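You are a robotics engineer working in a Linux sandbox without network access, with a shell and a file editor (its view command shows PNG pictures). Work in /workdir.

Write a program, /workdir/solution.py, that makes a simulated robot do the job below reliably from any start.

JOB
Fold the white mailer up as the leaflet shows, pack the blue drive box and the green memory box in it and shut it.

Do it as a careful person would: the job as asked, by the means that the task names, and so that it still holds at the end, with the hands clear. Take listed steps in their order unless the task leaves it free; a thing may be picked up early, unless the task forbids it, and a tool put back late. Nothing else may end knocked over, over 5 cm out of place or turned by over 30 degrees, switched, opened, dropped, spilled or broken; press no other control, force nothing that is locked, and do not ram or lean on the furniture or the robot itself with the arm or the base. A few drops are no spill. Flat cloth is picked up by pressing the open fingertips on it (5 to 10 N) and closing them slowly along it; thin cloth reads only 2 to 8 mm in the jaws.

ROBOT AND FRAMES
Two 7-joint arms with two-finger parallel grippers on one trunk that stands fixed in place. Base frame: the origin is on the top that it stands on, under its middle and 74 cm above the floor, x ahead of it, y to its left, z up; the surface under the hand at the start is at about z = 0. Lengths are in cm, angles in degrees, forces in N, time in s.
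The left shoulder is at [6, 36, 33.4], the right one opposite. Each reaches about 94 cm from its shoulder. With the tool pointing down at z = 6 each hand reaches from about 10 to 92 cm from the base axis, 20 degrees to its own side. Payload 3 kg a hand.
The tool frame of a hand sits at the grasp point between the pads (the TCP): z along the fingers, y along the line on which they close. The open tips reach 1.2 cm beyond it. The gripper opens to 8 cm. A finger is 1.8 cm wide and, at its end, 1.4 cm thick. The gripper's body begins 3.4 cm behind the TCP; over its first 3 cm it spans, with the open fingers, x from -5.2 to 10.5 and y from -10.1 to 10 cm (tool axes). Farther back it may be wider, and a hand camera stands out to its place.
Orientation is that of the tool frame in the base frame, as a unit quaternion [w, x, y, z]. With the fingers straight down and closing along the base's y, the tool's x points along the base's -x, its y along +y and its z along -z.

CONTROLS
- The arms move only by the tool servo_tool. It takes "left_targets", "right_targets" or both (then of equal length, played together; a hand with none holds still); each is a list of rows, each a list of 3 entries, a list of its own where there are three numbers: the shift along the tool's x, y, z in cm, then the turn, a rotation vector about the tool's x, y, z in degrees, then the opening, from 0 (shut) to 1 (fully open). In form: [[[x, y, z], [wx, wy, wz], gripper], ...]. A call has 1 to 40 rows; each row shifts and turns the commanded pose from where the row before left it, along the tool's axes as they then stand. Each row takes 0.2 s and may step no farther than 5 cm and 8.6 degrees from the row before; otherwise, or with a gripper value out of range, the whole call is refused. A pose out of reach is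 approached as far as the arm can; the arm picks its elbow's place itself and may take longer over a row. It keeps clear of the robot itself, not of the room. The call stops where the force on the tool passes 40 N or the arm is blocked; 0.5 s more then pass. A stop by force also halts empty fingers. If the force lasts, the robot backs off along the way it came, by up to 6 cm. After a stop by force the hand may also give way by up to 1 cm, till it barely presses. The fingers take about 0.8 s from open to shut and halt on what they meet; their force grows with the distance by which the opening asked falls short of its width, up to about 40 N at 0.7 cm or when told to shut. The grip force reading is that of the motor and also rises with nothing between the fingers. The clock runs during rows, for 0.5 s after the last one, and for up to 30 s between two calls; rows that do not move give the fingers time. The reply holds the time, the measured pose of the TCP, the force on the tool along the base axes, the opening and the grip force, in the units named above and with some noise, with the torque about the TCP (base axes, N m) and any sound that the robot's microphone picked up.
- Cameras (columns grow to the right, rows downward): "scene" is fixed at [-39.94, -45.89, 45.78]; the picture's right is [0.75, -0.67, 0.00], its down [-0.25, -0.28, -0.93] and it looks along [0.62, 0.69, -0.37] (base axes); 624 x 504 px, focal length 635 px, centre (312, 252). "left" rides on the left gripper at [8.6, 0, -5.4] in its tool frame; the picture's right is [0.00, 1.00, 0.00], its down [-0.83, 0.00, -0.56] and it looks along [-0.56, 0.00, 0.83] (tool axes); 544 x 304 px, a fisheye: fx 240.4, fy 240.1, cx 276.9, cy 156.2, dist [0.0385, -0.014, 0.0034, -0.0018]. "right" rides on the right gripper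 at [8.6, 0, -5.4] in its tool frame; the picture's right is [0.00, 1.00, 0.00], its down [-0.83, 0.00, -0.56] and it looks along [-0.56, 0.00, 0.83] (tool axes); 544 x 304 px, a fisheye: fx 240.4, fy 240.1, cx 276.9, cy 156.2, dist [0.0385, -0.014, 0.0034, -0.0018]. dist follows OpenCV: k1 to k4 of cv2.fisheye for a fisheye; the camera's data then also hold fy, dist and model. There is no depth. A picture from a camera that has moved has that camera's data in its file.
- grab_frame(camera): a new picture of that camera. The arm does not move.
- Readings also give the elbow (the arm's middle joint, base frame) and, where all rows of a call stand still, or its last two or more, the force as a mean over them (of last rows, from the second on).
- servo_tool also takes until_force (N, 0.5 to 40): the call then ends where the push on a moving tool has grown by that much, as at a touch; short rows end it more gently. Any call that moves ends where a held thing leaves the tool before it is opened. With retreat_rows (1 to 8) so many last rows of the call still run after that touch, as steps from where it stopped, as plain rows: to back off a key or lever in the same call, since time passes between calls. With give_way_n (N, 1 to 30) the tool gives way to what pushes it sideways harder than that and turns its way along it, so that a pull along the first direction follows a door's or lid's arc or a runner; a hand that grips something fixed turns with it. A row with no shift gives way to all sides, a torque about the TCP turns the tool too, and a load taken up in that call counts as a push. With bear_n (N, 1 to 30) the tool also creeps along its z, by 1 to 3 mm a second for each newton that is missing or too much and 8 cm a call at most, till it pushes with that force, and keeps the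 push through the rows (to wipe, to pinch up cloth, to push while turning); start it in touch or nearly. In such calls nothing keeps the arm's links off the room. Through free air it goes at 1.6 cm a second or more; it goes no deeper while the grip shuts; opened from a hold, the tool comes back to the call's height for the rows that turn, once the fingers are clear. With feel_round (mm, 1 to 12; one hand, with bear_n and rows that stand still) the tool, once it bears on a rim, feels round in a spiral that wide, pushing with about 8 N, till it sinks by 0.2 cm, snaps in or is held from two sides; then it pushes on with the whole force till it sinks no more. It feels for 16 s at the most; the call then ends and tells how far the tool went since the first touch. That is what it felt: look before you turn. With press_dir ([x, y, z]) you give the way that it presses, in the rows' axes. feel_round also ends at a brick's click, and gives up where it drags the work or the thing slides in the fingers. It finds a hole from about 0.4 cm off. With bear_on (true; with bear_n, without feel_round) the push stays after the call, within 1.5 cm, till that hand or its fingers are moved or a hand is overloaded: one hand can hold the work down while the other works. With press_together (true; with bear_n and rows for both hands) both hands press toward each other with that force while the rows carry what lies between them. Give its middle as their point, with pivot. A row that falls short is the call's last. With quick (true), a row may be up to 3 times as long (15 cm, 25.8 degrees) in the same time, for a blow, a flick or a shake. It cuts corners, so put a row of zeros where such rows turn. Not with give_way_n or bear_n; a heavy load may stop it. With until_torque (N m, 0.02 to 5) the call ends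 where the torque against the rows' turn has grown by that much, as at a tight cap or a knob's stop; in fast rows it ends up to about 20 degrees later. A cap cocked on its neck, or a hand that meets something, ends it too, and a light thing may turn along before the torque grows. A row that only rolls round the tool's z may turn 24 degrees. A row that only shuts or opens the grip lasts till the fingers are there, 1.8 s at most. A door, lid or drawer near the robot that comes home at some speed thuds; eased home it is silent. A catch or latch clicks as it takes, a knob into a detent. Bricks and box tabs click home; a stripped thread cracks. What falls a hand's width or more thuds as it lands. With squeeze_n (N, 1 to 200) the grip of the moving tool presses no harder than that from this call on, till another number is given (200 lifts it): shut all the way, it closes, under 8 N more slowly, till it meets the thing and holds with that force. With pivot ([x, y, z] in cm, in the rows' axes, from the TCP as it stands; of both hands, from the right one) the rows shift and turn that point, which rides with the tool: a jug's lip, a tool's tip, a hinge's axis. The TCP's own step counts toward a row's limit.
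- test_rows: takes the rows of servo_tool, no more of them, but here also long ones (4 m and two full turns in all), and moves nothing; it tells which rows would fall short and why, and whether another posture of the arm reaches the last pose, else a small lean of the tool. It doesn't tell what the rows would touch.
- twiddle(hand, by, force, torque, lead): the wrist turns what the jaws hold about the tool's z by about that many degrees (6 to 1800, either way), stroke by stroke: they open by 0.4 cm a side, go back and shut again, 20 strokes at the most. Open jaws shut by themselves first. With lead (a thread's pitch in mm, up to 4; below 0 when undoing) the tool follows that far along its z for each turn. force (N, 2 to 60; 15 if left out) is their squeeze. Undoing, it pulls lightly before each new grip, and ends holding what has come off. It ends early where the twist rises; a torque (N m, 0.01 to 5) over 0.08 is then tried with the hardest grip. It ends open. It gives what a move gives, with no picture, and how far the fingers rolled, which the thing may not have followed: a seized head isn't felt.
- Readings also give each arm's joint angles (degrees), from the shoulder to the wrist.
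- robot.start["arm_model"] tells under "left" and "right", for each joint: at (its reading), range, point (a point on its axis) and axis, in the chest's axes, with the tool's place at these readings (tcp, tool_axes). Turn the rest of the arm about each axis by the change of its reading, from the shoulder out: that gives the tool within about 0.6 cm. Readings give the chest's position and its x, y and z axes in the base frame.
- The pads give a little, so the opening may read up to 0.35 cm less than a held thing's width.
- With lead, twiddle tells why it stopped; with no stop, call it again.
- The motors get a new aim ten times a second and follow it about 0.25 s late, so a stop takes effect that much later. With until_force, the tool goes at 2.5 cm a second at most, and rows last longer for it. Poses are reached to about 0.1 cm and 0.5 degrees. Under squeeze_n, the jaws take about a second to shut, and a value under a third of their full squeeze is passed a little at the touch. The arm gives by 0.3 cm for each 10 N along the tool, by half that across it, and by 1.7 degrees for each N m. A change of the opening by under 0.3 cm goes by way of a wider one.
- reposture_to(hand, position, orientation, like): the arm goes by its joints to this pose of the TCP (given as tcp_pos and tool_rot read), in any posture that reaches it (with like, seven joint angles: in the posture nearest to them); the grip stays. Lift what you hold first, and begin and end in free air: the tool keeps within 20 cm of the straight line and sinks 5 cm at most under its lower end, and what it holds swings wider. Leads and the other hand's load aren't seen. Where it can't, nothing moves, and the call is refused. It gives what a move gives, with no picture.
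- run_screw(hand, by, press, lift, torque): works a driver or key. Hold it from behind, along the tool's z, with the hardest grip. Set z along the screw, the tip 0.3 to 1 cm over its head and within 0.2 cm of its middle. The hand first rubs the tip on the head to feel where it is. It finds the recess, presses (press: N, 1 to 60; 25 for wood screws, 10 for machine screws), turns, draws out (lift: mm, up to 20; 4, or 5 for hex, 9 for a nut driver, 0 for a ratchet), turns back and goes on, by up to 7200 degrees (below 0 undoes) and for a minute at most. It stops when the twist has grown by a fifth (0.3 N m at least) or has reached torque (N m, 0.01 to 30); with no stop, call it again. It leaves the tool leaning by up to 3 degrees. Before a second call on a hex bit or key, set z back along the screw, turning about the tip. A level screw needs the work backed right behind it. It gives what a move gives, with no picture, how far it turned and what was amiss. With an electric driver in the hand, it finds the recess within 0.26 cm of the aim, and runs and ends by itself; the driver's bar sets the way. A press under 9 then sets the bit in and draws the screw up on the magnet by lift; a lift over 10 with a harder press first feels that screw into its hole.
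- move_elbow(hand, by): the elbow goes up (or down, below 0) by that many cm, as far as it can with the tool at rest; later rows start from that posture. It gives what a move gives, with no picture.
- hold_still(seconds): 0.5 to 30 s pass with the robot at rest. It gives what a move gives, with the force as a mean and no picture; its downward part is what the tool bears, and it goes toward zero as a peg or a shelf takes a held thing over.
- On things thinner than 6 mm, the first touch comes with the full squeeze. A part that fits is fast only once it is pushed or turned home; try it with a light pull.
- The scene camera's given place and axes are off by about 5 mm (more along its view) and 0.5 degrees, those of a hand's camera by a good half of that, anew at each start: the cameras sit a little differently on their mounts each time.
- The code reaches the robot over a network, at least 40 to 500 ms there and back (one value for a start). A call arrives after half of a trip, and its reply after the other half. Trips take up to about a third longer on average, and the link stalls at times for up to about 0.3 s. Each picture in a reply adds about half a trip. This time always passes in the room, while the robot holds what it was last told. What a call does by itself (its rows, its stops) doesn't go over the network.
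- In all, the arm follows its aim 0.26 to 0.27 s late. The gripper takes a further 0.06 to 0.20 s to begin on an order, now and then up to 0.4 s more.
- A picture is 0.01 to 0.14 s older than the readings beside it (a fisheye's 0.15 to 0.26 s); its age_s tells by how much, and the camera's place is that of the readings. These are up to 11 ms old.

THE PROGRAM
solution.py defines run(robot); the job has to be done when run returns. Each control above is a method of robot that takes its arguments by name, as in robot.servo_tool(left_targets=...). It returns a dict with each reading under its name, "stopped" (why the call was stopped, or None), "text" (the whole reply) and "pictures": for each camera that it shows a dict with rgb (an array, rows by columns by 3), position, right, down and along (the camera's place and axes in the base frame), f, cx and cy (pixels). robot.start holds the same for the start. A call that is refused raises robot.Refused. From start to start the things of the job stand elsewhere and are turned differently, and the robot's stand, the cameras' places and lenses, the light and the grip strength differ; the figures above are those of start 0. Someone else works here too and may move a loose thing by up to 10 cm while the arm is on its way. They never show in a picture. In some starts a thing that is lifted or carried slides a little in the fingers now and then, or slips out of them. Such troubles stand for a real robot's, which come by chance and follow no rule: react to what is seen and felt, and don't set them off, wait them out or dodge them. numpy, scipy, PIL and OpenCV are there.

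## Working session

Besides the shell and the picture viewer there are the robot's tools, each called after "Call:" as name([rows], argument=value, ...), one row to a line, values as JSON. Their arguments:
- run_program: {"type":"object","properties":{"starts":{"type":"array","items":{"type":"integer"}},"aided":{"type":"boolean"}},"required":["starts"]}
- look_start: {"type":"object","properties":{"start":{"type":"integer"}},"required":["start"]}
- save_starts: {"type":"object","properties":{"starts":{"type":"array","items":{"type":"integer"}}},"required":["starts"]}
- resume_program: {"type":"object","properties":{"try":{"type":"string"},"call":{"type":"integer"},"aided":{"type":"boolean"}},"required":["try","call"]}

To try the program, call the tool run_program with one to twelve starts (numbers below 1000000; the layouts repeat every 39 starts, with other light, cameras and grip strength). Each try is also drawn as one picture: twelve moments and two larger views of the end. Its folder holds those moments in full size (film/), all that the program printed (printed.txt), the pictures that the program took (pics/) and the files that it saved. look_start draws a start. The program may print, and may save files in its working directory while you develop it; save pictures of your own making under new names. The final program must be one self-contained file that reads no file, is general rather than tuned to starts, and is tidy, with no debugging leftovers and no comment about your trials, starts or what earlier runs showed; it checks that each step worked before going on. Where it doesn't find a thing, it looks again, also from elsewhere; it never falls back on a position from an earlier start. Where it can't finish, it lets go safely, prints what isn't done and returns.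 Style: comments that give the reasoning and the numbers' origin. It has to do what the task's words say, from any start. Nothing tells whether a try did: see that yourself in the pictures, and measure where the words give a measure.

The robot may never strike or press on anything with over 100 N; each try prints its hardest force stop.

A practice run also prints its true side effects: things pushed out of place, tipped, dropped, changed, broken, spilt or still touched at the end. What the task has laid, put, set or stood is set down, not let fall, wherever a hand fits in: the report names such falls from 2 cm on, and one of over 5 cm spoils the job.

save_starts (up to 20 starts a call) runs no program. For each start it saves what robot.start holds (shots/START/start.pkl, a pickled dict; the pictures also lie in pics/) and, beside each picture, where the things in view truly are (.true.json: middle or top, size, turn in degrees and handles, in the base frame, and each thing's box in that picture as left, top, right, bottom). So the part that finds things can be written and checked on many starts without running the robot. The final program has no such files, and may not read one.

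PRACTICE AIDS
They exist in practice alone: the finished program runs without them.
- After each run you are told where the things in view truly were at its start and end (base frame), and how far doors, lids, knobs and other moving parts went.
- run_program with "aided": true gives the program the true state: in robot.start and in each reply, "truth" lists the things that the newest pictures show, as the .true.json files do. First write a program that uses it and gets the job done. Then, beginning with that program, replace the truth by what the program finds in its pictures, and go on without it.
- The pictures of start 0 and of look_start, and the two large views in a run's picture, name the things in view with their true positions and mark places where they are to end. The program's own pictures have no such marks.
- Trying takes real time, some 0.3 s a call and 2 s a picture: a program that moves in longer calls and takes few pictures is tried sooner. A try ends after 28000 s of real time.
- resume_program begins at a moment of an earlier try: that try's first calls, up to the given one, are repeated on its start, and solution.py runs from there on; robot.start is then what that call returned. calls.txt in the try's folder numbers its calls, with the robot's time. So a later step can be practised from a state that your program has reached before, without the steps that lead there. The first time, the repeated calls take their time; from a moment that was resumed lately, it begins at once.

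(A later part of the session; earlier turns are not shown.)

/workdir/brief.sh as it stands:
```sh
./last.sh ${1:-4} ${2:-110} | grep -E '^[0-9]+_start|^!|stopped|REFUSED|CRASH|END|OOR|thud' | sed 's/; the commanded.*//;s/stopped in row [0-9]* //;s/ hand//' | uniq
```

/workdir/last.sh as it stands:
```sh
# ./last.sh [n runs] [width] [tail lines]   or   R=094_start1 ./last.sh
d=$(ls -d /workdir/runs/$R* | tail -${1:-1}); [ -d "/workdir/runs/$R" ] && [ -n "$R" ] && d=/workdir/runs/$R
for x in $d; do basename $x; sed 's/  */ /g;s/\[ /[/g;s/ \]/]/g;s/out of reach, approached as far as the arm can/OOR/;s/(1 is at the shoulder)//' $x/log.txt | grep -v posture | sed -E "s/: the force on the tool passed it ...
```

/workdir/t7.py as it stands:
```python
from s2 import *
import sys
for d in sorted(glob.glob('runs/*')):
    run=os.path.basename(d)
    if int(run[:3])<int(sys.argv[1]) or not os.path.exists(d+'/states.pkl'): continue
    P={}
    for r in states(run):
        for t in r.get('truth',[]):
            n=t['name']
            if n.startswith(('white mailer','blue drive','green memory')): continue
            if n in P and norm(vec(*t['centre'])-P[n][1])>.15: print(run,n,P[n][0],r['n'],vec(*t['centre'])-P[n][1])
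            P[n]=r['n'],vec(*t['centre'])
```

```bash
cd /workdir && ls -d runs/1[0-2]*_start1[0-9][0-9][0-9] | wc -l; cat runs/1[0-2]*_start1[0-9][0-9][0-9]/log.txt 2>/dev/null | grep '^!' | sed -E 's/^! (again )?[0-9]+ /\1/;s/row [0-9]+//;s/(blue|green|left|right)//g' | cut -c1-100 | sort | uniq -c | sort -rn; grep -n "^def drag" -B1 -A32 src/g_strokes.py; sed -n 1,45p src/g_strokes.py
```

```text
77
     25 again shutting the lid
     11 again rolling a side over
     10 moving the mailer: the mailer does not look as it should
      7 setting the  box aside: stopped in  ( hand): the force on the tool passed its limit at 40 N (the
      6 again lifting a side
      5 packing the  box: the box is not in the jaws
      4 shutting the lid: stopped in  ( hand): the force on the tool passed its limit at 44 N (the readings 
      4 shutting the lid: forced
      4 setting the  box aside: the box is not in the jaws
      3 shutting the lid: stopped in  ( hand): the force on the tool passed its limit at 44 N (the readings
      3 moving the mailer: stopped in  ( hand): the force on the tool passed its limit at 63 N (the readings
      3 moving the mailer: stopped in  ( hand): the force on the tool passed its limit at 51 N (the readings
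      3 moving the mailer: stopped in  ( hand): the force on the tool passed its limit at 46 N (the readings
      3 moving the mailer: stopped in  ( hand): the force on the tool passed its limit at 45 N (the readings
      3 moving the mailer: stopped in  ( hand): the force on the tool passed its limit at 40 N (the readings
      2 rolling a side over: stopped in  ( hand): the force on the tool passed its limit at 42 N (the readi
      2 packing the  box: forced
      2 moving the mailer: stopped in  ( hand): the force on the tool passed its limit at 60 N (the readings
      2 moving the mailer: stopped in  ( hand): the force on the tool passed its limit at 56 N (the readings
      2 moving the mailer: stopped in  ( hand): the force on the tool passed its limit at 44 N (the readings
      2 lifting a side: the  hand met nothing where it should
      1 shutting the lid: the  hand met nothing where it should
      1 shutting the lid: stopped in  ( hand): the force on the tool passed its limit at 60 N (the readings
      1 shutting the lid: stopped in  ( hand): the force on the tool passed its limit at 58 N (the readings
      1 shutting the lid: stopped in  ( hand): the force on the tool passed its limit at 53 N (the readings
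      1 shutting the lid: stopped in  ( hand): the force on the tool passed its limit at 52 N (the readings 
      1 shutting the lid: stopped in  ( hand): the force on the tool passed its limit at 52 N (the readings
      1 shutting the lid: stopped in  ( hand): the force on the tool passed its limit at 51 N (the readings
      1 shutting the lid: stopped in  ( hand): the force on the tool passed its limit at 50 N (the readings 
      1 shutting the lid: stopped in  ( hand): the force on the tool passed its limit at 48 N (the readings
      1 shutting the lid: stopped in  ( hand): the force on the tool passed its limit at 46 N (the readings 
      1 shutting the lid: stopped in  ( hand): the force on the tool passed its limit at 43 N (the readings
      1 shutting the lid: stopped in  ( hand): the force on the tool passed its limit at 42 N (the readings 
      1 shutting the lid: stopped in  ( hand): the force on the tool passed its limit at 41 N (the readings 
      1 setting the  box aside: the box has been moved
      1 setting the  box aside: the  hand met nothing where it should
      1 setting the  box aside: the  arm found no free way
      1 rolling a side over: the mailer does not look as it should
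      1 rolling a side over: stopped in  ( hand): the force on the tool passed its limit at 53 N (the readin
      1 rolling a side over: stopped in  ( hand): the force on the tool passed its limit at 47 N (the readi
      1 rolling a side over: stopped in  ( hand): the force on the tool passed its limit at 43 N (the readin
      1 rolling a side over: stopped in  ( hand): the force on the tool passed its limit at 43 N (the readi
      1 rolling a side over: stopped in  ( hand): the force on the tool passed its limit at 42 N (the readin
      1 rolling a side over: stopped in  ( hand): the force on the tool passed its limit at 41 N (the readi
      1 packing the  box: the mailer does not look as it should
      1 packing the  box: the box is no longer where it was
      1 packing the  box: stopped in  ( hand): the arm was blocked (upper arm on something outside); the
      1 packing the  box: stopped in  ( hand): the arm was blocked (forearm on something outside); the 
      1 moving the mailer: stopped in  ( hand): the force on the tool passed its limit at 59 N (the readings
      1 moving the mailer: stopped in  ( hand): the force on the tool passed its limit at 49 N (the readings
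      1 moving the mailer: stopped in  ( hand): the force on the tool passed its limit at 48 N (the readings
      1 folding a back ear: stopped in  ( hand): the force on the tool passed its limit at 41 N (the reading
      1 again folding the tuck flap
      1 again folding a back ear
40-
41:def drag(point, rotation, move):
42-    """Shift the flat blank with a corner of a fingertip; it follows by about 85 per cent."""
43-    stroke = bear_down(point, rotation, force=10)
44-    motion = shift(*move / 0.85)
45-    return stroke + [carried(stroke[-1], motion, 0.6), carried(stroke[0], motion)]
46-
47-
48-def shove(points, rotation):
49-    """Push the flat blank by an edge, with a corner of the fingertips gliding on the table."""
50-    stroke = bear_down(points[0], rotation, force=5)
51-    glide = [carried(stroke[-1], shift(*point - points[0]), 0.4) for point in points[1:]]
52-    return stroke + glide + [carried(glide[-1], shift(0, 0, 4))]
53-
54-
55-def pry(side, crease, length, y, rotation, angle):
56-    """Raise a flap that lies flat: no finger gets under it, so it is pushed on its cut edge and
57-    taken up by friction, on an arc a little tighter than its own."""
58-    def at(out, height, *manner):
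59-        return tips((side * (crease + out), y, height), (-side, 0, -1), rotation, 0, *manner)
60-
61-    stroke = [at(length + 0.8, 4), at(length + 0.6, 0.5, 1), at(length + 0.6, -0.18, 0.1, 6),
62-              at(length - 0.33, -0.18, 0.1, 15)]
63-    for a in np.linspace(0, angle, 7)[1:]:
64-        radius = length - 0.35 + a / 300
65-        stroke.append(at(radius * cos(a), radius * sin(a) - 0.25 * cos(a), 0.6))
66-    return stroke
67-
68-
69-def fold_ear(side, end, angle, pitch):
70-    """Bend an ear of the flat back (end 1) or front wall (-1) to 140, so that it stays at 82."""
71-    def at(out, height, lean=0):
72-        rotation = attitude(side, 0, lean, pitch)
73-        return tips((side * (8.5 + out), 7.7 * end, height), (-side, 0, -1), rotation, 0, 0.8)
# ---------------------------------------------------------------- strokes
# All are given in the mailer's frame.  A crease that is held at an angle for some seconds
# springs back to about 0.65 of it less 8 degrees, so flaps are bent well past their place.

TIP = 1.22              # from the TCP to the end of the fingers
PALM = 3.45             # from the TCP back to the hand's body
FINGER = (0.89, 1.34)   # half the width of a fingertip, and its thickness
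DWELL = 20              # rows, 4 s


def attitude(side, swivel=0, lean=0, pitch=0):
    """Fingers down.  With no swivel the camera faces that side and the jaws close along y; with
    -90 it faces the front.  Lean tips the wrist to that side, pitch to the front."""
    return rx(pitch) @ ry(side * lean) @ rz(90 + side * (90 + swivel)) @ ry(180)


def tips(point, lead, rotation, opening, *manner, **named):
    """The waypoint with the fingertips at the point: their middle along the axes where lead is 0,
    and their outermost corner along those where it is 1 or -1."""
    extent = np.abs(rotation[:3, :2]) @ (FINGER[0], FINGER[1] + opening / 2)
    pose = shift(*(point - extent * lead)) @ rotation @ shift(0, 0, -TIP)
    return Way(pose, opening, *manner, **named)


def carried(way, motion, stride=1.5):
    return way._replace(pose=motion @ way.pose, stride=stride, force=0, grips=False)


def gripping(stroke):
    return stroke + [stroke[-1]._replace(grips=True)]


def bear_down(point, rotation, opening=0.4, force=21):
    """Press on the card.  The rotation has to be askew, for tips that lie flat catch and jerk."""
    def at(height, *manner):
        return tips(point + vec(0, 0, height), (0, 0, -1), rotation, opening, *manner)

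    return [at(4), at(0.6, 1), at(-force / 33, 0.15, force)]


def drag(point, rotation, move):
    """Shift the flat blank with a corner of a fingertip; it follows by about 85 per cent."""
    stroke = bear_down(point, rotation, force=10)
    motion = shift(*move / 0.85)
    return stroke + [carried(stroke[-1], motion, 0.6), carried(stroke[0], motion)]
```

```bash
cd /workdir && cp full_dev.py solution.py && cat full_dev.py | cut -c1-250
```

```text
exec(open('/workdir/devrt.py').read())
@guard
def run(robot):
    j=Dev(robot)
    j.find_things();j.fold_up();j.pack_both();j.close_up()
    a=dict(j.spy.ang);j.rig.call('hold_still',seconds=20);j.look();b=j.spy.ang
    if a: log('END',*[f'{short(k)}{a[k]:.0f}>{b[k]:.0f}' for k in('back','lid','tuck')],*[f'{short(k)}{b[k]:.0f}' for k in(('top',1),('top',-1))])
    j.stand_back()
```

Call:
run_program(starts=[1057,1058,1059,1060,1061,1062,1063,1064,1065,1066,1067,1068], aided=true)

```text
start 1057: the program ran to its end; ended at 959 s after 366 calls; force stops 0; side effects: none; picture: runs/124_start1057/film.png
truly, at the start (base frame, cm): white mailer middle [8.1, -15.8, 0.2], turned -90.0 degrees; blue drive box middle [23.2, 14.7, 0.8], turned 58.0 degrees; white mailer inside top [8.5, -15.8, 0.3], turned -90.0 degrees; green memory box middle [25.0, -37.7, 0.8], turned 111.0 degrees; mailer leaflet middle [52.1, -8.4, 13.3], turned -91.0 degrees; white mailer tuck flap middle [32.4, -15.9, 0.2], turned to -0.0 degrees (shut 90.0, open 0.0); white mailer left lid wing middle [24.7, -6.0, 0.2], turned to 0.0 degrees (shut 90.0, open 0.0); white mailer lid middle [24.6, -15.8, 0.2], turned to -0.0 degrees (shut 90.0, open 0.0)
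truly, at the end (base frame, cm): white mailer middle [24.2, -9.8, 0.2], turned 104.0 degrees; white mailer left wall top middle [26.2, -18.1, 6.1], turned to 89.2 degrees (shut 90.0, open 0.0); white mailer left outer wall middle [26.3, -18.4, 3.1], turned to 89.5 degrees (shut 90.0, open 0.0); white mailer left lid wing middle [26.0, -17.2, 3.9], turned to 92.2 degrees (shut 90.0, open 0.0); white mailer left inner wall middle [26.1, -17.7, 3.2], turned to 90.1 degrees (shut 90.0, open 0.0)
truly, parts that move: white mailer tuck flap turns from 90 (shut) to 0 (open) degrees: -0 at the start, -0 to 101.5 on the way, 90.4 at the end; white mailer left lid wing turns from 90 (shut) to 0 (open) degrees: 0 at the start, 0 to 160.5 on the way, 92.2 at the end; white mailer lid turns from 90 (shut) to 0 (open) degrees: -0 at the start, -1.5 to 88.5 on the way, 88.5 at the end; white mailer right lid wing turns from 90 (shut) to 0 (open) degrees: 0 at the start, 0 to 159.4 on the way, 91.4 at the end; white mailer right back ear turns from 90 (shut) to 0 (open) degrees: 0 at the start, 0 to 145 on the way, 89.5 at the end; white mailer right inner wall turns from 90 (shut) to 0 (open) degrees: 0 at the start, 0 to 100.9 on the way, 90 at the end; white mailer left inner wall turns from 90 (shut) to 0 (open) degrees: 0 at the start, 0 to 110.7 on the way, 90.1 at the end; white mailer left wall top turns from 90 (shut) to 0 (open) degrees: 0 at the start, -0.7 to 90.5 on the way, 89.2 at the end

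start 1058: the program ran to its end; ended at 1095 s after 370 calls; force stops 0; side effects: none; picture: runs/124_start1058/film.png
truly, at the start (base frame, cm): white mailer middle [13.9, -13.8, 0.2], turned -97.0 degrees; blue drive box middle [13.0, 21.9, 0.8], turned 15.0 degrees; white mailer inside top [14.3, -13.8, 0.3], turned -97.0 degrees; green memory box middle [28.5, -46.8, 0.8], turned -138.0 degrees; mailer leaflet middle [50.7, -22.5, 13.3], turned -93.0 degrees; white mailer tuck flap middle [38.1, -16.7, 0.2], turned to -0.0 degrees (shut 90.0, open 0.0); white mailer left lid wing middle [31.6, -6.0, 0.2], turned to 0.0 degrees (shut 90.0, open 0.0); white mailer lid middle [30.4, -15.7, 0.2], turned to -0.0 degrees (shut 90.0, open 0.0)
truly, at the end (base frame, cm): mailer leaflet middle [50.7, -22.5, 13.3], turned -93.0 degrees; white mailer left wall top middle [23.3, -17.1, 6.1], turned to 84.8 degrees (shut 90.0, open 0.0); white mailer left lid wing middle [23.7, -16.4, 3.8], turned to 88.9 degrees (shut 90.0, open 0.0); white mailer left outer wall middle [23.2, -17.4, 3.1], turned to 89.5 degrees (shut 90.0, open 0.0); white mailer left inner wall middle [23.5, -16.8, 3.2], turned to 94.4 degrees (shut 90.0, open 0.0)
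truly, parts that move: white mailer tuck flap turns from 90 (shut) to 0 (open) degrees: -0 at the start, -0.2 to 102.6 on the way, 89.5 at the end; white mailer left lid wing turns from 90 (shut) to 0 (open) degrees: 0 at the start, -0.4 to 154.5 on the way, 88.9 at the end; white mailer lid turns from 90 (shut) to 0 (open) degrees: -0 at the start, -1.5 to 89.8 on the way, 89.8 at the end; white mailer right lid wing turns from 90 (shut) to 0 (open) degrees: 0 at the start, 0 to 156.6 on the way, 89.9 at the end; white mailer right back ear turns from 90 (shut) to 0 (open) degrees: 0 at the start, 0 to 144.6 on the way, 89.5 at the end; white mailer right inner wall turns from 90 (shut) to 0 (open) degrees: 0 at the start, 0 to 109.8 on the way, 89.8 at the end; white mailer right wall top turns from 90 (shut) to 0 (open) degrees: 0 at the start, 0 to 97.4 on the way, 89.5 at the end; white mailer right outer wall turns from 90 (shut) to 0 (open) degrees: -0 at the start, -0 to 90.4 on the way, 89.5 at the end

start 1059: the program ran to its end; ended at 1083 s after 355 calls; force stops 0; side effects: none; picture: runs/124_start1059/film.png
truly, at the start (base frame, cm): white mailer middle [19.0, 1.6, 0.2], turned 76.0 degrees; blue drive box middle [25.8, -23.5, 0.8], turned -108.0 degrees; white mailer inside top [18.6, 1.7, 0.3], turned 76.0 degrees; green memory box middle [25.4, 30.7, 0.8], turned 142.0 degrees; white mailer right front ear middle [29.6, 10.2, 0.2], turned to -0.0 degrees (shut 90.0, open 0.0)
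truly, at the end (base frame, cm): white mailer middle [27.8, -9.9, 0.2], turned 59.0 degrees; white mailer left wall top middle [23.4, -17.2, 6.1], turned to 85.4 degrees (shut 90.0, open 0.0); white mailer left outer wall middle [23.3, -17.5, 3.1], turned to 89.5 degrees (shut 90.0, open 0.0); white mailer left lid wing middle [23.9, -16.4, 3.8], turned to 92.4 degrees (shut 90.0, open 0.0); white mailer left inner wall middle [23.6, -16.9, 3.2], turned to 93.9 degrees (shut 90.0, open 0.0)
truly, parts that move: white mailer right front ear turns from 90 (shut) to 0 (open) degrees: -0 at the start, -0 to 142.7 on the way, 89.4 at the end; white mailer right inner wall turns from 90 (shut) to 0 (open) degrees: 0 at the start, 0 to 107.2 on the way, 89.5 at the end; white mailer right wall top turns from 90 (shut) to 0 (open) degrees: 0 at the start, 0 to 98 on the way, 89.8 at the end; white mailer right outer wall turns from 90 (shut) to 0 (open) degrees: -0 at the start, -0 to 90.4 on the way, 89.5 at the end; white mailer right back ear turns from 90 (shut) to 0 (open) degrees: 0 at the start, 0 to 143.4 on the way, 89.5 at the end; white mailer right lid wing turns from 90 (shut) to 0 (open) degrees: 0 at the start, 0 to 161.8 on the way, 93.1 at the end; white mailer back wall turns from 90 (shut) to 0 (open) degrees: -0 at the start, -0 to 91.3 on the way, 91.3 at the end; white mailer front wall turns from 90 (shut) to 0 (open) degrees: 0 at the start, -0.2 to 87.5 on the way, 84.1 at the end

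start 1060: the program ran to its end; ended at 962 s after 355 calls; force stops 0; side effects: none; picture: runs/124_start1060/film.png
truly, at the start (base frame, cm): white mailer middle [24.1, 0.5, 0.2], turned 78.0 degrees; blue drive box middle [31.8, -32.2, 0.8], turned -137.0 degrees; white mailer inside top [23.7, 0.6, 0.3], turned 78.0 degrees; green memory box middle [26.3, 37.4, 0.8], turned 153.0 degrees; white mailer right front ear middle [34.5, 9.4, 0.2], turned to -0.0 degrees (shut 90.0, open 0.0); white mailer right inner wall middle [28.1, 18.4, 0.2], turned to 0.0 degrees (shut 90.0, open 0.0); white mailer right wall top middle [27.4, 15.3, 0.2], turned to 0.0 degrees (shut 90.0, open 0.0); white mailer right outer wall middle [26.7, 12.1, 0.2], turned to -0.0 degrees (shut 90.0, open 0.0); white mailer left front ear middle [29.8, -11.8, 0.2], turned to -0.0 degrees (shut 90.0, open 0.0); white mailer front wall middle [32.2, -1.3, 0.2], turned to 0.0 degrees (shut 90.0, open 0.0); white mailer right back ear middle [18.4, 12.9, 0.2], turned to 0.0 degrees (shut 90.0, open 0.0); white mailer left outer wall middle [21.6, -11.0, 0.2], turned to -0.0 degrees (shut 90.0, open 0.0); white mailer left wall top middle [20.9, -14.2, 0.2], turned to 0.0 degrees (shut 90.0, open 0.0); white mailer left inner wall middle [20.2, -17.3, 0.2], turned to 0.0 degrees (shut 90.0, open 0.0)
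truly, at the end (base frame, cm): white mailer middle [28.1, -9.4, 0.2], turned 61.0 degrees; white mailer left wall top middle [24.0, -16.8, 6.1], turned to 86.0 degrees (shut 90.0, open 0.0); white mailer left outer wall middle [23.9, -17.1, 3.1], turned to 89.5 degrees (shut 90.0, open 0.0); white mailer left inner wall middle [24.2, -16.5, 3.2], turned to 93.3 degrees (shut 90.0, open 0.0); white mailer left lid wing middle [24.0, -15.8, 3.8], turned to 91.6 degrees (shut 90.0, open 0.0)
truly, parts that move: white mailer right front ear turns from 90 (shut) to 0 (open) degrees: -0 at the start, -0 to 143.3 on the way, 89.4 at the end; white mailer right inner wall turns from 90 (shut) to 0 (open) degrees: 0 at the start, 0 to 108.7 on the way, 89.7 at the end; white mailer right wall top turns from 90 (shut) to 0 (open) degrees: 0 at the start, 0 to 98 on the way, 89.6 at the end; white mailer right outer wall turns from 90 (shut) to 0 (open) degrees: -0 at the start, -0 to 90.5 on the way, 89.5 at the end; white mailer left front ear turns from 90 (shut) to 0 (open) degrees: -0 at the start, -0 to 144.6 on the way, 89.4 at the end; white mailer front wall turns from 90 (shut) to 0 (open) degrees: 0 at the start, -0.2 to 87.4 on the way, 83.9 at the end; white mailer right back ear turns from 90 (shut) to 0 (open) degrees: 0 at the start, 0 to 140.9 on the way, 89.4 at the end; white mailer left outer wall turns from 90 (shut) to 0 (open) degrees: -0 at the start, -0 to 90.5 on the way, 89.5 at the end

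start 1061: the program ran to its end; ended at 1140 s after 391 calls; force stops 0; side effects: none; picture: runs/124_start1061/film.png
truly, at the start (base frame, cm): white mailer middle [8.9, -17.5, 0.2], turned -74.0 degrees; blue drive box middle [20.0, 11.1, 0.8], turned -78.0 degrees; white mailer inside top [9.3, -17.3, 0.3], turned -74.0 degrees; green memory box middle [34.5, -42.1, 0.8], turned -82.0 degrees; mailer leaflet middle [48.9, -5.1, 13.3], turned -70.0 degrees; mug middle [63.0, -65.0, 4.8], turned -50.0 degrees; insulating tape middle [66.0, -51.0, 1.0], turned -90.0 degrees; white mailer tuck flap middle [32.3, -10.9, 0.2], turned to -0.0 degrees (shut 90.0, open 0.0); white mailer right lid wing middle [27.5, -22.4, 0.2], turned to 0.0 degrees (shut 90.0, open 0.0)
truly, at the end (base frame, cm): white mailer middle [23.8, -10.4, 0.2], turned 103.0 degrees; white mailer left wall top middle [25.7, -18.7, 6.1], turned to 88.2 degrees (shut 90.0, open 0.0); white mailer left outer wall middle [25.7, -19.0, 3.1], turned to 89.5 degrees (shut 90.0, open 0.0); white mailer left lid wing middle [25.5, -17.8, 3.9], turned to 92.2 degrees (shut 90.0, open 0.0); white mailer left inner wall middle [25.6, -18.3, 3.2], turned to 91.1 degrees (shut 90.0, open 0.0)
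truly, parts that move: white mailer tuck flap turns from 90 (shut) to 0 (open) degrees: -0 at the start, -0.1 to 102 on the way, 90 at the end; white mailer right lid wing turns from 90 (shut) to 0 (open) degrees: 0 at the start, 0 to 164 on the way, 94.6 at the end; white mailer right inner wall turns from 90 (shut) to 0 (open) degrees: 0 at the start, -0.7 to 110.9 on the way, 96.3 at the end; white mailer right back ear turns from 90 (shut) to 0 (open) degrees: 0 at the start, 0 to 143.7 on the way, 89.5 at the end; white mailer right wall top turns from 90 (shut) to 0 (open) degrees: 0 at the start, 0 to 89.9 on the way, 82.9 at the end; white mailer right outer wall turns from 90 (shut) to 0 (open) degrees: -0 at the start, -0 to 90.4 on the way, 89.6 at the end; white mailer left lid wing turns from 90 (shut) to 0 (open) degrees: 0 at the start, 0 to 161.2 on the way, 92.2 at the end; white mailer left back ear turns from 90 (shut) to 0 (open) degrees: 0 at the start, 0 to 143.8 on the way, 89.5 at the end

start 1062: the program ran to its end; ended at 964 s after 324 calls; force stops 0; side effects: none; picture: runs/124_start1062/film.png
truly, at the start (base frame, cm): white mailer middle [25.7, -4.4, 0.2], turned 88.0 degrees; blue drive box middle [28.4, -33.6, 0.8], turned 65.0 degrees; white mailer inside top [25.3, -4.4, 0.3], turned 88.0 degrees; green memory box middle [28.6, 28.8, 0.8], turned 47.0 degrees; white mailer left front ear middle [33.5, -15.6, 0.2], turned to -0.0 degrees (shut 90.0, open 0.0); white mailer left inner wall middle [25.0, -22.7, 0.2], turned to 0.0 degrees (shut 90.0, open 0.0); white mailer left wall top middle [25.2, -19.5, 0.2], turned to 0.0 degrees (shut 90.0, open 0.0); white mailer right front ear middle [34.4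, 6.1, 0.2], turned to -0.0 degrees (shut 90.0, open 0.0); white mailer left outer wall middle [25.3, -16.2, 0.2], turned to -0.0 degrees (shut 90.0, open 0.0); white mailer front wall middle [34.1, -4.8, 0.2], turned to 0.0 degrees (shut 90.0, open 0.0); white mailer right inner wall middle [26.5, 13.9, 0.2], turned to 0.0 degrees (shut 90.0, open 0.0); white mailer right wall top middle [26.3, 10.6, 0.2], turned to 0.0 degrees (shut 90.0, open 0.0); white mailer right outer wall middle [26.2, 7.3, 0.2], turned to -0.0 degrees (shut 90.0, open 0.0); white mailer left back ear middle [17.1, -15.0, 0.2], turned to 0.0 degrees (shut 90.0, open 0.0)
truly, at the end (base frame, cm): white mailer left wall top middle [23.4, -17.2, 6.1], turned to 88.3 degrees (shut 90.0, open 0.0); white mailer left outer wall middle [23.2, -17.4, 3.1], turned to 89.5 degrees (shut 90.0, open 0.0); white mailer left lid wing middle [23.3, -16.2, 3.9], turned to 88.9 degrees (shut 90.0, open 0.0); white mailer left inner wall middle [23.5, -16.8, 3.2], turned to 91.0 degrees (shut 90.0, open 0.0)
truly, parts that move: white mailer left front ear turns from 90 (shut) to 0 (open) degrees: -0 at the start, -0 to 144.8 on the way, 89.4 at the end; white mailer left inner wall turns from 90 (shut) to 0 (open) degrees: 0 at the start, 0 to 108.4 on the way, 91 at the end; white mailer left wall top turns from 90 (shut) to 0 (open) degrees: 0 at the start, -0.7 to 90.5 on the way, 88.3 at the end; white mailer right front ear turns from 90 (shut) to 0 (open) degrees: -0 at the start, -0 to 142.2 on the way, 89.4 at the end; white mailer left outer wall turns from 90 (shut) to 0 (open) degrees: -0 at the start, -0 to 90.1 on the way, 89.5 at the end; white mailer front wall turns from 90 (shut) to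 0 (open) degrees: 0 at the start, 0 to 86 on the way, 84.1 at the end; white mailer right inner wall turns from 90 (shut) to 0 (open) degrees: 0 at the start, 0 to 109.4 on the way, 89.2 at the end; white mailer right wall top turns from 90 (shut) to 0 (open) degrees: 0 at the start, 0 to 97.9 on the way, 90.1 at the end

start 1063: the program ran to its end; ended at 1008 s after 337 calls; force stops 0; side effects: none; picture: runs/124_start1063/film.png
truly, at the start (base frame, cm): white mailer middle [21.1, -2.2, 0.2], turned 90.0 degrees; blue drive box middle [30.6, -29.8, 0.8], turned -65.0 degrees; white mailer inside top [20.7, -2.2, 0.3], turned 90.0 degrees; green memory box middle [29.6, 29.7, 0.8], turned 146.0 degrees; white mailer left front ear middle [29.3, -13.1, 0.2], turned to -0.0 degrees (shut 90.0, open 0.0); white mailer right front ear middle [29.3, 8.7, 0.2], turned to -0.0 degrees (shut 90.0, open 0.0); white mailer left inner wall middle [21.1, -20.5, 0.2], turned to 0.0 degrees (shut 90.0, open 0.0); white mailer left wall top middle [21.1, -17.3, 0.2], turned to 0.0 degrees (shut 90.0, open 0.0)
truly, at the end (base frame, cm): white mailer middle [27.7, -9.9, 0.2], turned 60.0 degrees; white mailer left wall top middle [23.4, -17.2, 6.1], turned to 84.0 degrees (shut 90.0, open 0.0); white mailer left outer wall middle [23.2, -17.5, 3.1], turned to 89.6 degrees (shut 90.0, open 0.0); white mailer left lid wing middle [23.9, -16.4, 3.8], turned to 93.2 degrees (shut 90.0, open 0.0); white mailer left inner wall middle [23.6, -16.9, 3.2], turned to 95.3 degrees (shut 90.0, open 0.0)
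truly, parts that move: white mailer left front ear turns from 90 (shut) to 0 (open) degrees: -0 at the start, -0 to 144.9 on the way, 89.4 at the end; white mailer right front ear turns from 90 (shut) to 0 (open) degrees: -0 at the start, -0 to 142.6 on the way, 89.4 at the end; white mailer left inner wall turns from 90 (shut) to 0 (open) degrees: 0 at the start, 0 to 111.8 on the way, 95.3 at the end; white mailer left wall top turns from 90 (shut) to 0 (open) degrees: 0 at the start, -0.6 to 90.3 on the way, 84 at the end; white mailer right inner wall turns from 90 (shut) to 0 (open) degrees: 0 at the start, 0 to 108.3 on the way, 89.9 at the end; white mailer right wall top turns from 90 (shut) to 0 (open) degrees: 0 at the start, 0 to 98 on the way, 89.4 at the end; white mailer right outer wall turns from 90 (shut) to 0 (open) degrees: -0 at the start, -0 to 90.4 on the way, 89.5 at the end; white mailer right back ear turns from 90 (shut) to 0 (open) degrees: 0 at the start, 0 to 140.9 on the way, 89.5 at the end

start 1064: the program ran to its end; ended at 994 s after 327 calls; force stops 1, the hardest at 40 N; side effects: none; picture: runs/124_start1064/film.png
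truly, at the start (base frame, cm): white mailer middle [24.7, -1.2, 0.2], turned 86.0 degrees; blue drive box middle [24.8, -34.0, 0.8], turned 127.0 degrees; white mailer inside top [24.3, -1.2, 0.3], turned 86.0 degrees; green memory box middle [7.3, 20.3, 0.8], turned -56.0 degrees; white mailer left front ear middle [32.0, -12.7, 0.2], turned to -0.0 degrees (shut 90.0, open 0.0); white mailer right front ear middle [33.7, 9.0, 0.2], turned to -0.0 degrees (shut 90.0, open 0.0); white mailer left inner wall middle [23.3, -19.5, 0.2], turned to 0.0 degrees (shut 90.0, open 0.0); white mailer left wall top middle [23.5, -16.2, 0.2], turned to 0.0 degrees (shut 90.0, open 0.0); white mailer front wall middle [33.0, -1.9, 0.2], turned to 0.0 degrees (shut 90.0, open 0.0); white mailer left outer wall middle [23.8, -13.0, 0.2], turned to -0.0 degrees (shut 90.0, open 0.0); white mailer right wall top middle [25.9, 13.8, 0.2], turned to 0.0 degrees (shut 90.0, open 0.0); white mailer right inner wall middle [26.1, 17.1, 0.2], turned to 0.0 degrees (shut 90.0, open 0.0); white mailer right outer wall middle [25.6, 10.6, 0.2], turned to -0.0 degrees (shut 90.0, open 0.0)
truly, at the end (base frame, cm): white mailer left wall top middle [23.3, -17.3, 6.1], turned to 79.5 degrees (shut 90.0, open 0.0); white mailer left lid wing middle [23.7, -16.7, 3.9], turned to 89.0 degrees (shut 90.0, open 0.0); white mailer left outer wall middle [23.1, -17.6, 3.1], turned to 89.6 degrees (shut 90.0, open 0.0); white mailer left inner wall middle [23.5, -17.0, 3.3], turned to 99.7 degrees (shut 90.0, open 0.0)
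truly, parts that move: white mailer left front ear turns from 90 (shut) to 0 (open) degrees: -0 at the start, -0 to 145.2 on the way, 89.4 at the end; white mailer right front ear turns from 90 (shut) to 0 (open) degrees: -0 at the start, -0 to 142.7 on the way, 89.7 at the end; white mailer left inner wall turns from 90 (shut) to 0 (open) degrees: 0 at the start, 0 to 110.5 on the way, 99.7 at the end; white mailer left wall top turns from 90 (shut) to 0 (open) degrees: 0 at the start, -0.5 to 87 on the way, 79.5 at the end; white mailer front wall turns from 90 (shut) to 0 (open) degrees: 0 at the start, -0.1 to 87.7 on the way, 82.9 at the end; white mailer left outer wall turns from 90 (shut) to 0 (open) degrees: -0 at the start, -0 to 90.4 on the way, 89.6 at the end; white mailer right wall top turns from 90 (shut) to 0 (open) degrees: 0 at the start, 0 to 98.1 on the way, 80.5 at the end; white mailer right inner wall turns from 90 (shut) to 0 (open) degrees: 0 at the start, 0 to 109.7 on the way, 98.8 at the end

start 1065: the program ran to its end; ended at 987 s after 325 calls; force stops 0; side effects: none; picture: runs/124_start1065/film.png
truly, at the start (base frame, cm): white mailer middle [20.7, -6.6, 0.2], turned 72.0 degrees; blue drive box middle [27.0, -35.5, 0.8], turned -1.0 degrees; white mailer inside top [20.4, -6.5, 0.3], turned 72.0 degrees; green memory box middle [10.0, 19.1, 0.8], turned 103.0 degrees; white mailer right front ear middle [31.9, 1.1, 0.2], turned to -0.0 degrees (shut 90.0, open 0.0); white mailer left front ear middle [25.1, -19.5, 0.2], turned to -0.0 degrees (shut 90.0, open 0.0)
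truly, at the end (base frame, cm): white mailer left wall top middle [23.4, -17.2, 6.1], turned to 85.0 degrees (shut 90.0, open 0.0); white mailer left lid wing middle [23.9, -16.5, 3.9], turned to 89.7 degrees (shut 90.0, open 0.0); white mailer left outer wall middle [23.3, -17.5, 3.1], turned to 89.5 degrees (shut 90.0, open 0.0); white mailer left inner wall middle [23.6, -16.9, 3.2], turned to 94.3 degrees (shut 90.0, open 0.0)
truly, parts that move: white mailer right front ear turns from 90 (shut) to 0 (open) degrees: -0 at the start, -0 to 143.4 on the way, 89.4 at the end; white mailer left front ear turns from 90 (shut) to 0 (open) degrees: -0 at the start, -0 to 145.9 on the way, 89.4 at the end; white mailer left inner wall turns from 90 (shut) to 0 (open) degrees: 0 at the start, 0 to 109.9 on the way, 94.3 at the end; white mailer right inner wall turns from 90 (shut) to 0 (open) degrees: 0 at the start, 0 to 107.3 on the way, 90.6 at the end; white mailer right wall top turns from 90 (shut) to 0 (open) degrees: 0 at the start, 0 to 98 on the way, 88.7 at the end; white mailer right back ear turns from 90 (shut) to 0 (open) degrees: 0 at the start, 0 to 141.6 on the way, 89.5 at the end; white mailer right outer wall turns from 90 (shut) to 0 (open) degrees: -0 at the start, -0 to 90.4 on the way, 89.5 at the end; white mailer right lid wing turns from 90 (shut) to 0 (open) degrees: 0 at the start, 0 to 156.9 on the way, 90.3 at the end

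start 1066: the program ran to its end; ended at 1153 s after 381 calls; force stops 0; side effects: none; picture: runs/124_start1066/film.png
truly, at the start (base frame, cm): white mailer middle [18.6, 12.8, 0.2], turned 102.0 degrees; blue drive box middle [16.1, -20.2, 0.8], turned 18.0 degrees; white mailer inside top [18.2, 12.7, 0.3], turned 102.0 degrees; green memory box middle [20.3, 54.6, 0.8], turned -77.0 degrees; white mailer left front ear middle [28.9, 3.9, 0.2], turned to -0.0 degrees (shut 90.0, open 0.0); white mailer front wall middle [26.8, 14.5, 0.2], turned to 0.0 degrees (shut 90.0, open 0.0); white mailer left outer wall middle [21.0, 1.3, 0.2], turned to -0.0 degrees (shut 90.0, open 0.0); white mailer left wall top middle [21.7, -2.0, 0.2], turned to 0.0 degrees (shut 90.0, open 0.0); white mailer left inner wall middle [22.4, -5.1, 0.2], turned to 0.0 degrees (shut 90.0, open 0.0); white mailer right front ear middle [24.5, 25.1, 0.2], turned to -0.0 degrees (shut 90.0, open 0.0); white mailer right outer wall middle [16.2, 24.4, 0.2], turned to -0.0 degrees (shut 90.0, open 0.0); white mailer left back ear middle [12.8, 0.5, 0.2], turned to 0.0 degrees (shut 90.0, open 0.0)
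truly, at the end (base frame, cm): white mailer left wall top middle [23.5, -17.3, 6.1], turned to 86.3 degrees (shut 90.0, open 0.0); white mailer left outer wall middle [23.3, -17.6, 3.1], turned to 89.5 degrees (shut 90.0, open 0.0); white mailer left lid wing middle [23.8, -16.4, 3.8], turned to 93.0 degrees (shut 90.0, open 0.0); white mailer left inner wall middle [23.6, -17.0, 3.2], turned to 93.0 degrees (shut 90.0, open 0.0)
truly, parts that move: white mailer left front ear turns from 90 (shut) to 0 (open) degrees: -0 at the start, -0 to 143.7 on the way, 89.4 at the end; white mailer front wall turns from 90 (shut) to 0 (open) degrees: 0 at the start, -0.4 to 86.3 on the way, 83.9 at the end; white mailer left outer wall turns from 90 (shut) to 0 (open) degrees: -0 at the start, -0.1 to 90.5 on the way, 89.5 at the end; white mailer left wall top turns from 90 (shut) to 0 (open) degrees: 0 at the start, -0.7 to 90.1 on the way, 86.3 at the end; white mailer left inner wall turns from 90 (shut) to 0 (open) degrees: 0 at the start, 0 to 110.4 on the way, 93 at the end; white mailer right front ear turns from 90 (shut) to 0 (open) degrees: -0 at the start, -0 to 143.9 on the way, 89.4 at the end; white mailer right outer wall turns from 90 (shut) to 0 (open) degrees: -0 at the start, -0 to 90.5 on the way, 89.5 at the end; white mailer left back ear turns from 90 (shut) to 0 (open) degrees: 0 at the start, 0 to 143.7 on the way, 89.5 at the end

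start 1067: the program ran to its end; ended at 943 s after 318 calls; force stops 0; side effects: none; picture: runs/124_start1067/film.png
truly, at the start (base frame, cm): white mailer middle [30.0, -16.2, 0.2], turned 73.0 degrees; blue drive box middle [25.2, -45.6, 0.8], turned 20.0 degrees; white mailer inside top [29.6, -16.1, 0.3], turned 73.0 degrees; green memory box middle [18.8, 12.4, 0.8], turned 157.0 degrees; white mailer right front ear middle [41.1, -8.3, 0.2], turned to -0.0 degrees (shut 90.0, open 0.0); white mailer right inner wall middle [35.5, 1.2, 0.2], turned to 0.0 degrees (shut 90.0, open 0.0); white mailer right wall top middle [34.5, -1.9, 0.2], turned to 0.0 degrees (shut 90.0, open 0.0); white mailer front wall middle [37.9, -18.7, 0.2], turned to 0.0 degrees (shut 90.0, open 0.0); white mailer right outer wall middle [33.5, -5.0, 0.2], turned to -0.0 degrees (shut 90.0, open 0.0)
truly, at the end (base frame, cm): white mailer middle [27.6, -9.8, 0.2], turned 60.0 degrees; white mailer left wall top middle [23.3, -17.2, 6.1], turned to 86.2 degrees (shut 90.0, open 0.0); white mailer left outer wall middle [23.2, -17.5, 3.1], turned to 89.5 degrees (shut 90.0, open 0.0); white mailer left lid wing middle [23.5, -16.3, 3.9], turned to 90.2 degrees (shut 90.0, open 0.0); white mailer left inner wall middle [23.5, -16.8, 3.2], turned to 93.1 degrees (shut 90.0, open 0.0)
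truly, parts that move: white mailer right front ear turns from 90 (shut) to 0 (open) degrees: -0 at the start, -0 to 145.1 on the way, 89.4 at the end; white mailer right inner wall turns from 90 (shut) to 0 (open) degrees: 0 at the start, 0 to 108.4 on the way, 90.4 at the end; white mailer right wall top turns from 90 (shut) to 0 (open) degrees: 0 at the start, 0 to 95 on the way, 88.9 at the end; white mailer front wall turns from 90 (shut) to 0 (open) degrees: 0 at the start, -0.2 to 85 on the way, 83.9 at the end; white mailer right outer wall turns from 90 (shut) to 0 (open) degrees: -0 at the start, -0 to 90.5 on the way, 89.5 at the end; white mailer left inner wall turns from 90 (shut) to 0 (open) degrees: 0 at the start, 0 to 110.9 on the way, 93.1 at the end; white mailer left wall top turns from 90 (shut) to 0 (open) degrees: 0 at the start, -0.7 to 90.6 on the way, 86.2 at the end; white mailer left front ear turns from 90 (shut) to 0 (open) degrees: -0 at the start, -0 to 147 on the way, 89.4 at the end

start 1068: the program ran to its end; ended at 992 s after 329 calls; force stops 1, the hardest at 40 N; side effects: none; picture: runs/124_start1068/film.png
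truly, at the start (base frame, cm): white mailer middle [21.4, -5.7, 0.2], turned 71.0 degrees; blue drive box middle [27.0, -27.7, 0.8], turned 28.0 degrees; white mailer inside top [21.0, -5.6, 0.3], turned 71.0 degrees; green memory box middle [20.3, 21.6, 0.8], turned -174.0 degrees; white mailer right front ear middle [32.7, 1.9, 0.2], turned to -0.0 degrees (shut 90.0, open 0.0); white mailer right inner wall middle [27.3, 11.6, 0.2], turned to 0.0 degrees (shut 90.0, open 0.0); white mailer right wall top middle [26.3, 8.5, 0.2], turned to 0.0 degrees (shut 90.0, open 0.0); white mailer left front ear middle [25.6, -18.7, 0.2], turned to -0.0 degrees (shut 90.0, open 0.0); white mailer right outer wall middle [25.2, 5.4, 0.2], turned to -0.0 degrees (shut 90.0, open 0.0); white mailer front wall middle [29.3, -8.4, 0.2], turned to 0.0 degrees (shut 90.0, open 0.0)
truly, at the end (base frame, cm): white mailer left wall top middle [23.8, -17.0, 6.1], turned to 85.2 degrees (shut 90.0, open 0.0); white mailer left front ear middle [26.7, -18.6, 3.2], turned to 89.4 degrees (shut 90.0, open 0.0); white mailer left outer wall middle [23.6, -17.3, 3.1], turned to 89.5 degrees (shut 90.0, open 0.0); white mailer left inner wall middle [23.9, -16.6, 3.2], turned to 94.1 degrees (shut 90.0, open 0.0); white mailer left lid wing middle [23.5, -15.9, 3.7], turned to 89.3 degrees (shut 90.0, open 0.0)
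truly, parts that move: white mailer right front ear turns from 90 (shut) to 0 (open) degrees: -0 at the start, -0 to 141.6 on the way, 89.4 at the end; white mailer right inner wall turns from 90 (shut) to 0 (open) degrees: 0 at the start, 0 to 111.9 on the way, 90.4 at the end; white mailer right wall top turns from 90 (shut) to 0 (open) degrees: 0 at the start, 0 to 97.7 on the way, 88.9 at the end; white mailer left front ear turns from 90 (shut) to 0 (open) degrees: -0 at the start, -0 to 143.2 on the way, 89.4 at the end; white mailer right outer wall turns from 90 (shut) to 0 (open) degrees: -0 at the start, -0 to 90.5 on the way, 89.5 at the end; white mailer front wall turns from 90 (shut) to 0 (open) degrees: 0 at the start, -0.1 to 87.6 on the way, 83.9 at the end; white mailer left inner wall turns from 90 (shut) to 0 (open) degrees: 0 at the start, 0 to 111.1 on the way, 94.1 at the end; white mailer right back ear turns from 90 (shut) to 0 (open) degrees: 0 at the start, 0 to 143.3 on the way, 89.4 at the end
```

```bash
cd /workdir && ./brief.sh 12; python3 t7.py 124
```

```text
124_start1057
END B91>91 L88>88 T90>90 rt89 lt89
124_start1058
! 39 setting the blue box aside: the left met nothing where it should
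END B91>91 L90>90 T90>90 rt90 lt85
124_start1059
! 232 packing the green box: the box has been moved
END B91>91 L90>90 T90>90 rt90 lt85
124_start1060
! 257 packing the blue box: the box is not in the jaws
END B86>86 L95>95 T84>84 rt90 lt86
124_start1061
 REFUSED it found no way there; nothing moved right [-15.5, -29.9, 3.0, 141.1, -5.9, 101.9, -13.0] [10.0, -8.0
END B91>91 L89>89 T90>90 rt83 lt88
124_start1062
! 21 setting the blue box aside: the box is not in the jaws
END B86>86 L94>94 T84>84 rt90 lt88
124_start1063
END B91>91 L90>90 T90>90 rt89 lt84
124_start1064
 162>> (right) at 40 N
END B91>91 L89>89 T90>90 rt80 lt80
124_start1065
END B91>91 L88>88 T91>91 rt89 lt85
124_start1066
! 23 setting the blue box aside: the box is not in the jaws
 271>> (left): the held thing left the tool
! 273 packing the blue box: the box is not in the jaws
END B90>90 L91>91 T88>88 rt90 lt86
124_start1067
END B88>88 L92>92 T87>87 rt89 lt86
124_start1068
 162>> (right) at 40 N
END B85>85 L97>97 T82>82 rt89 lt85
```

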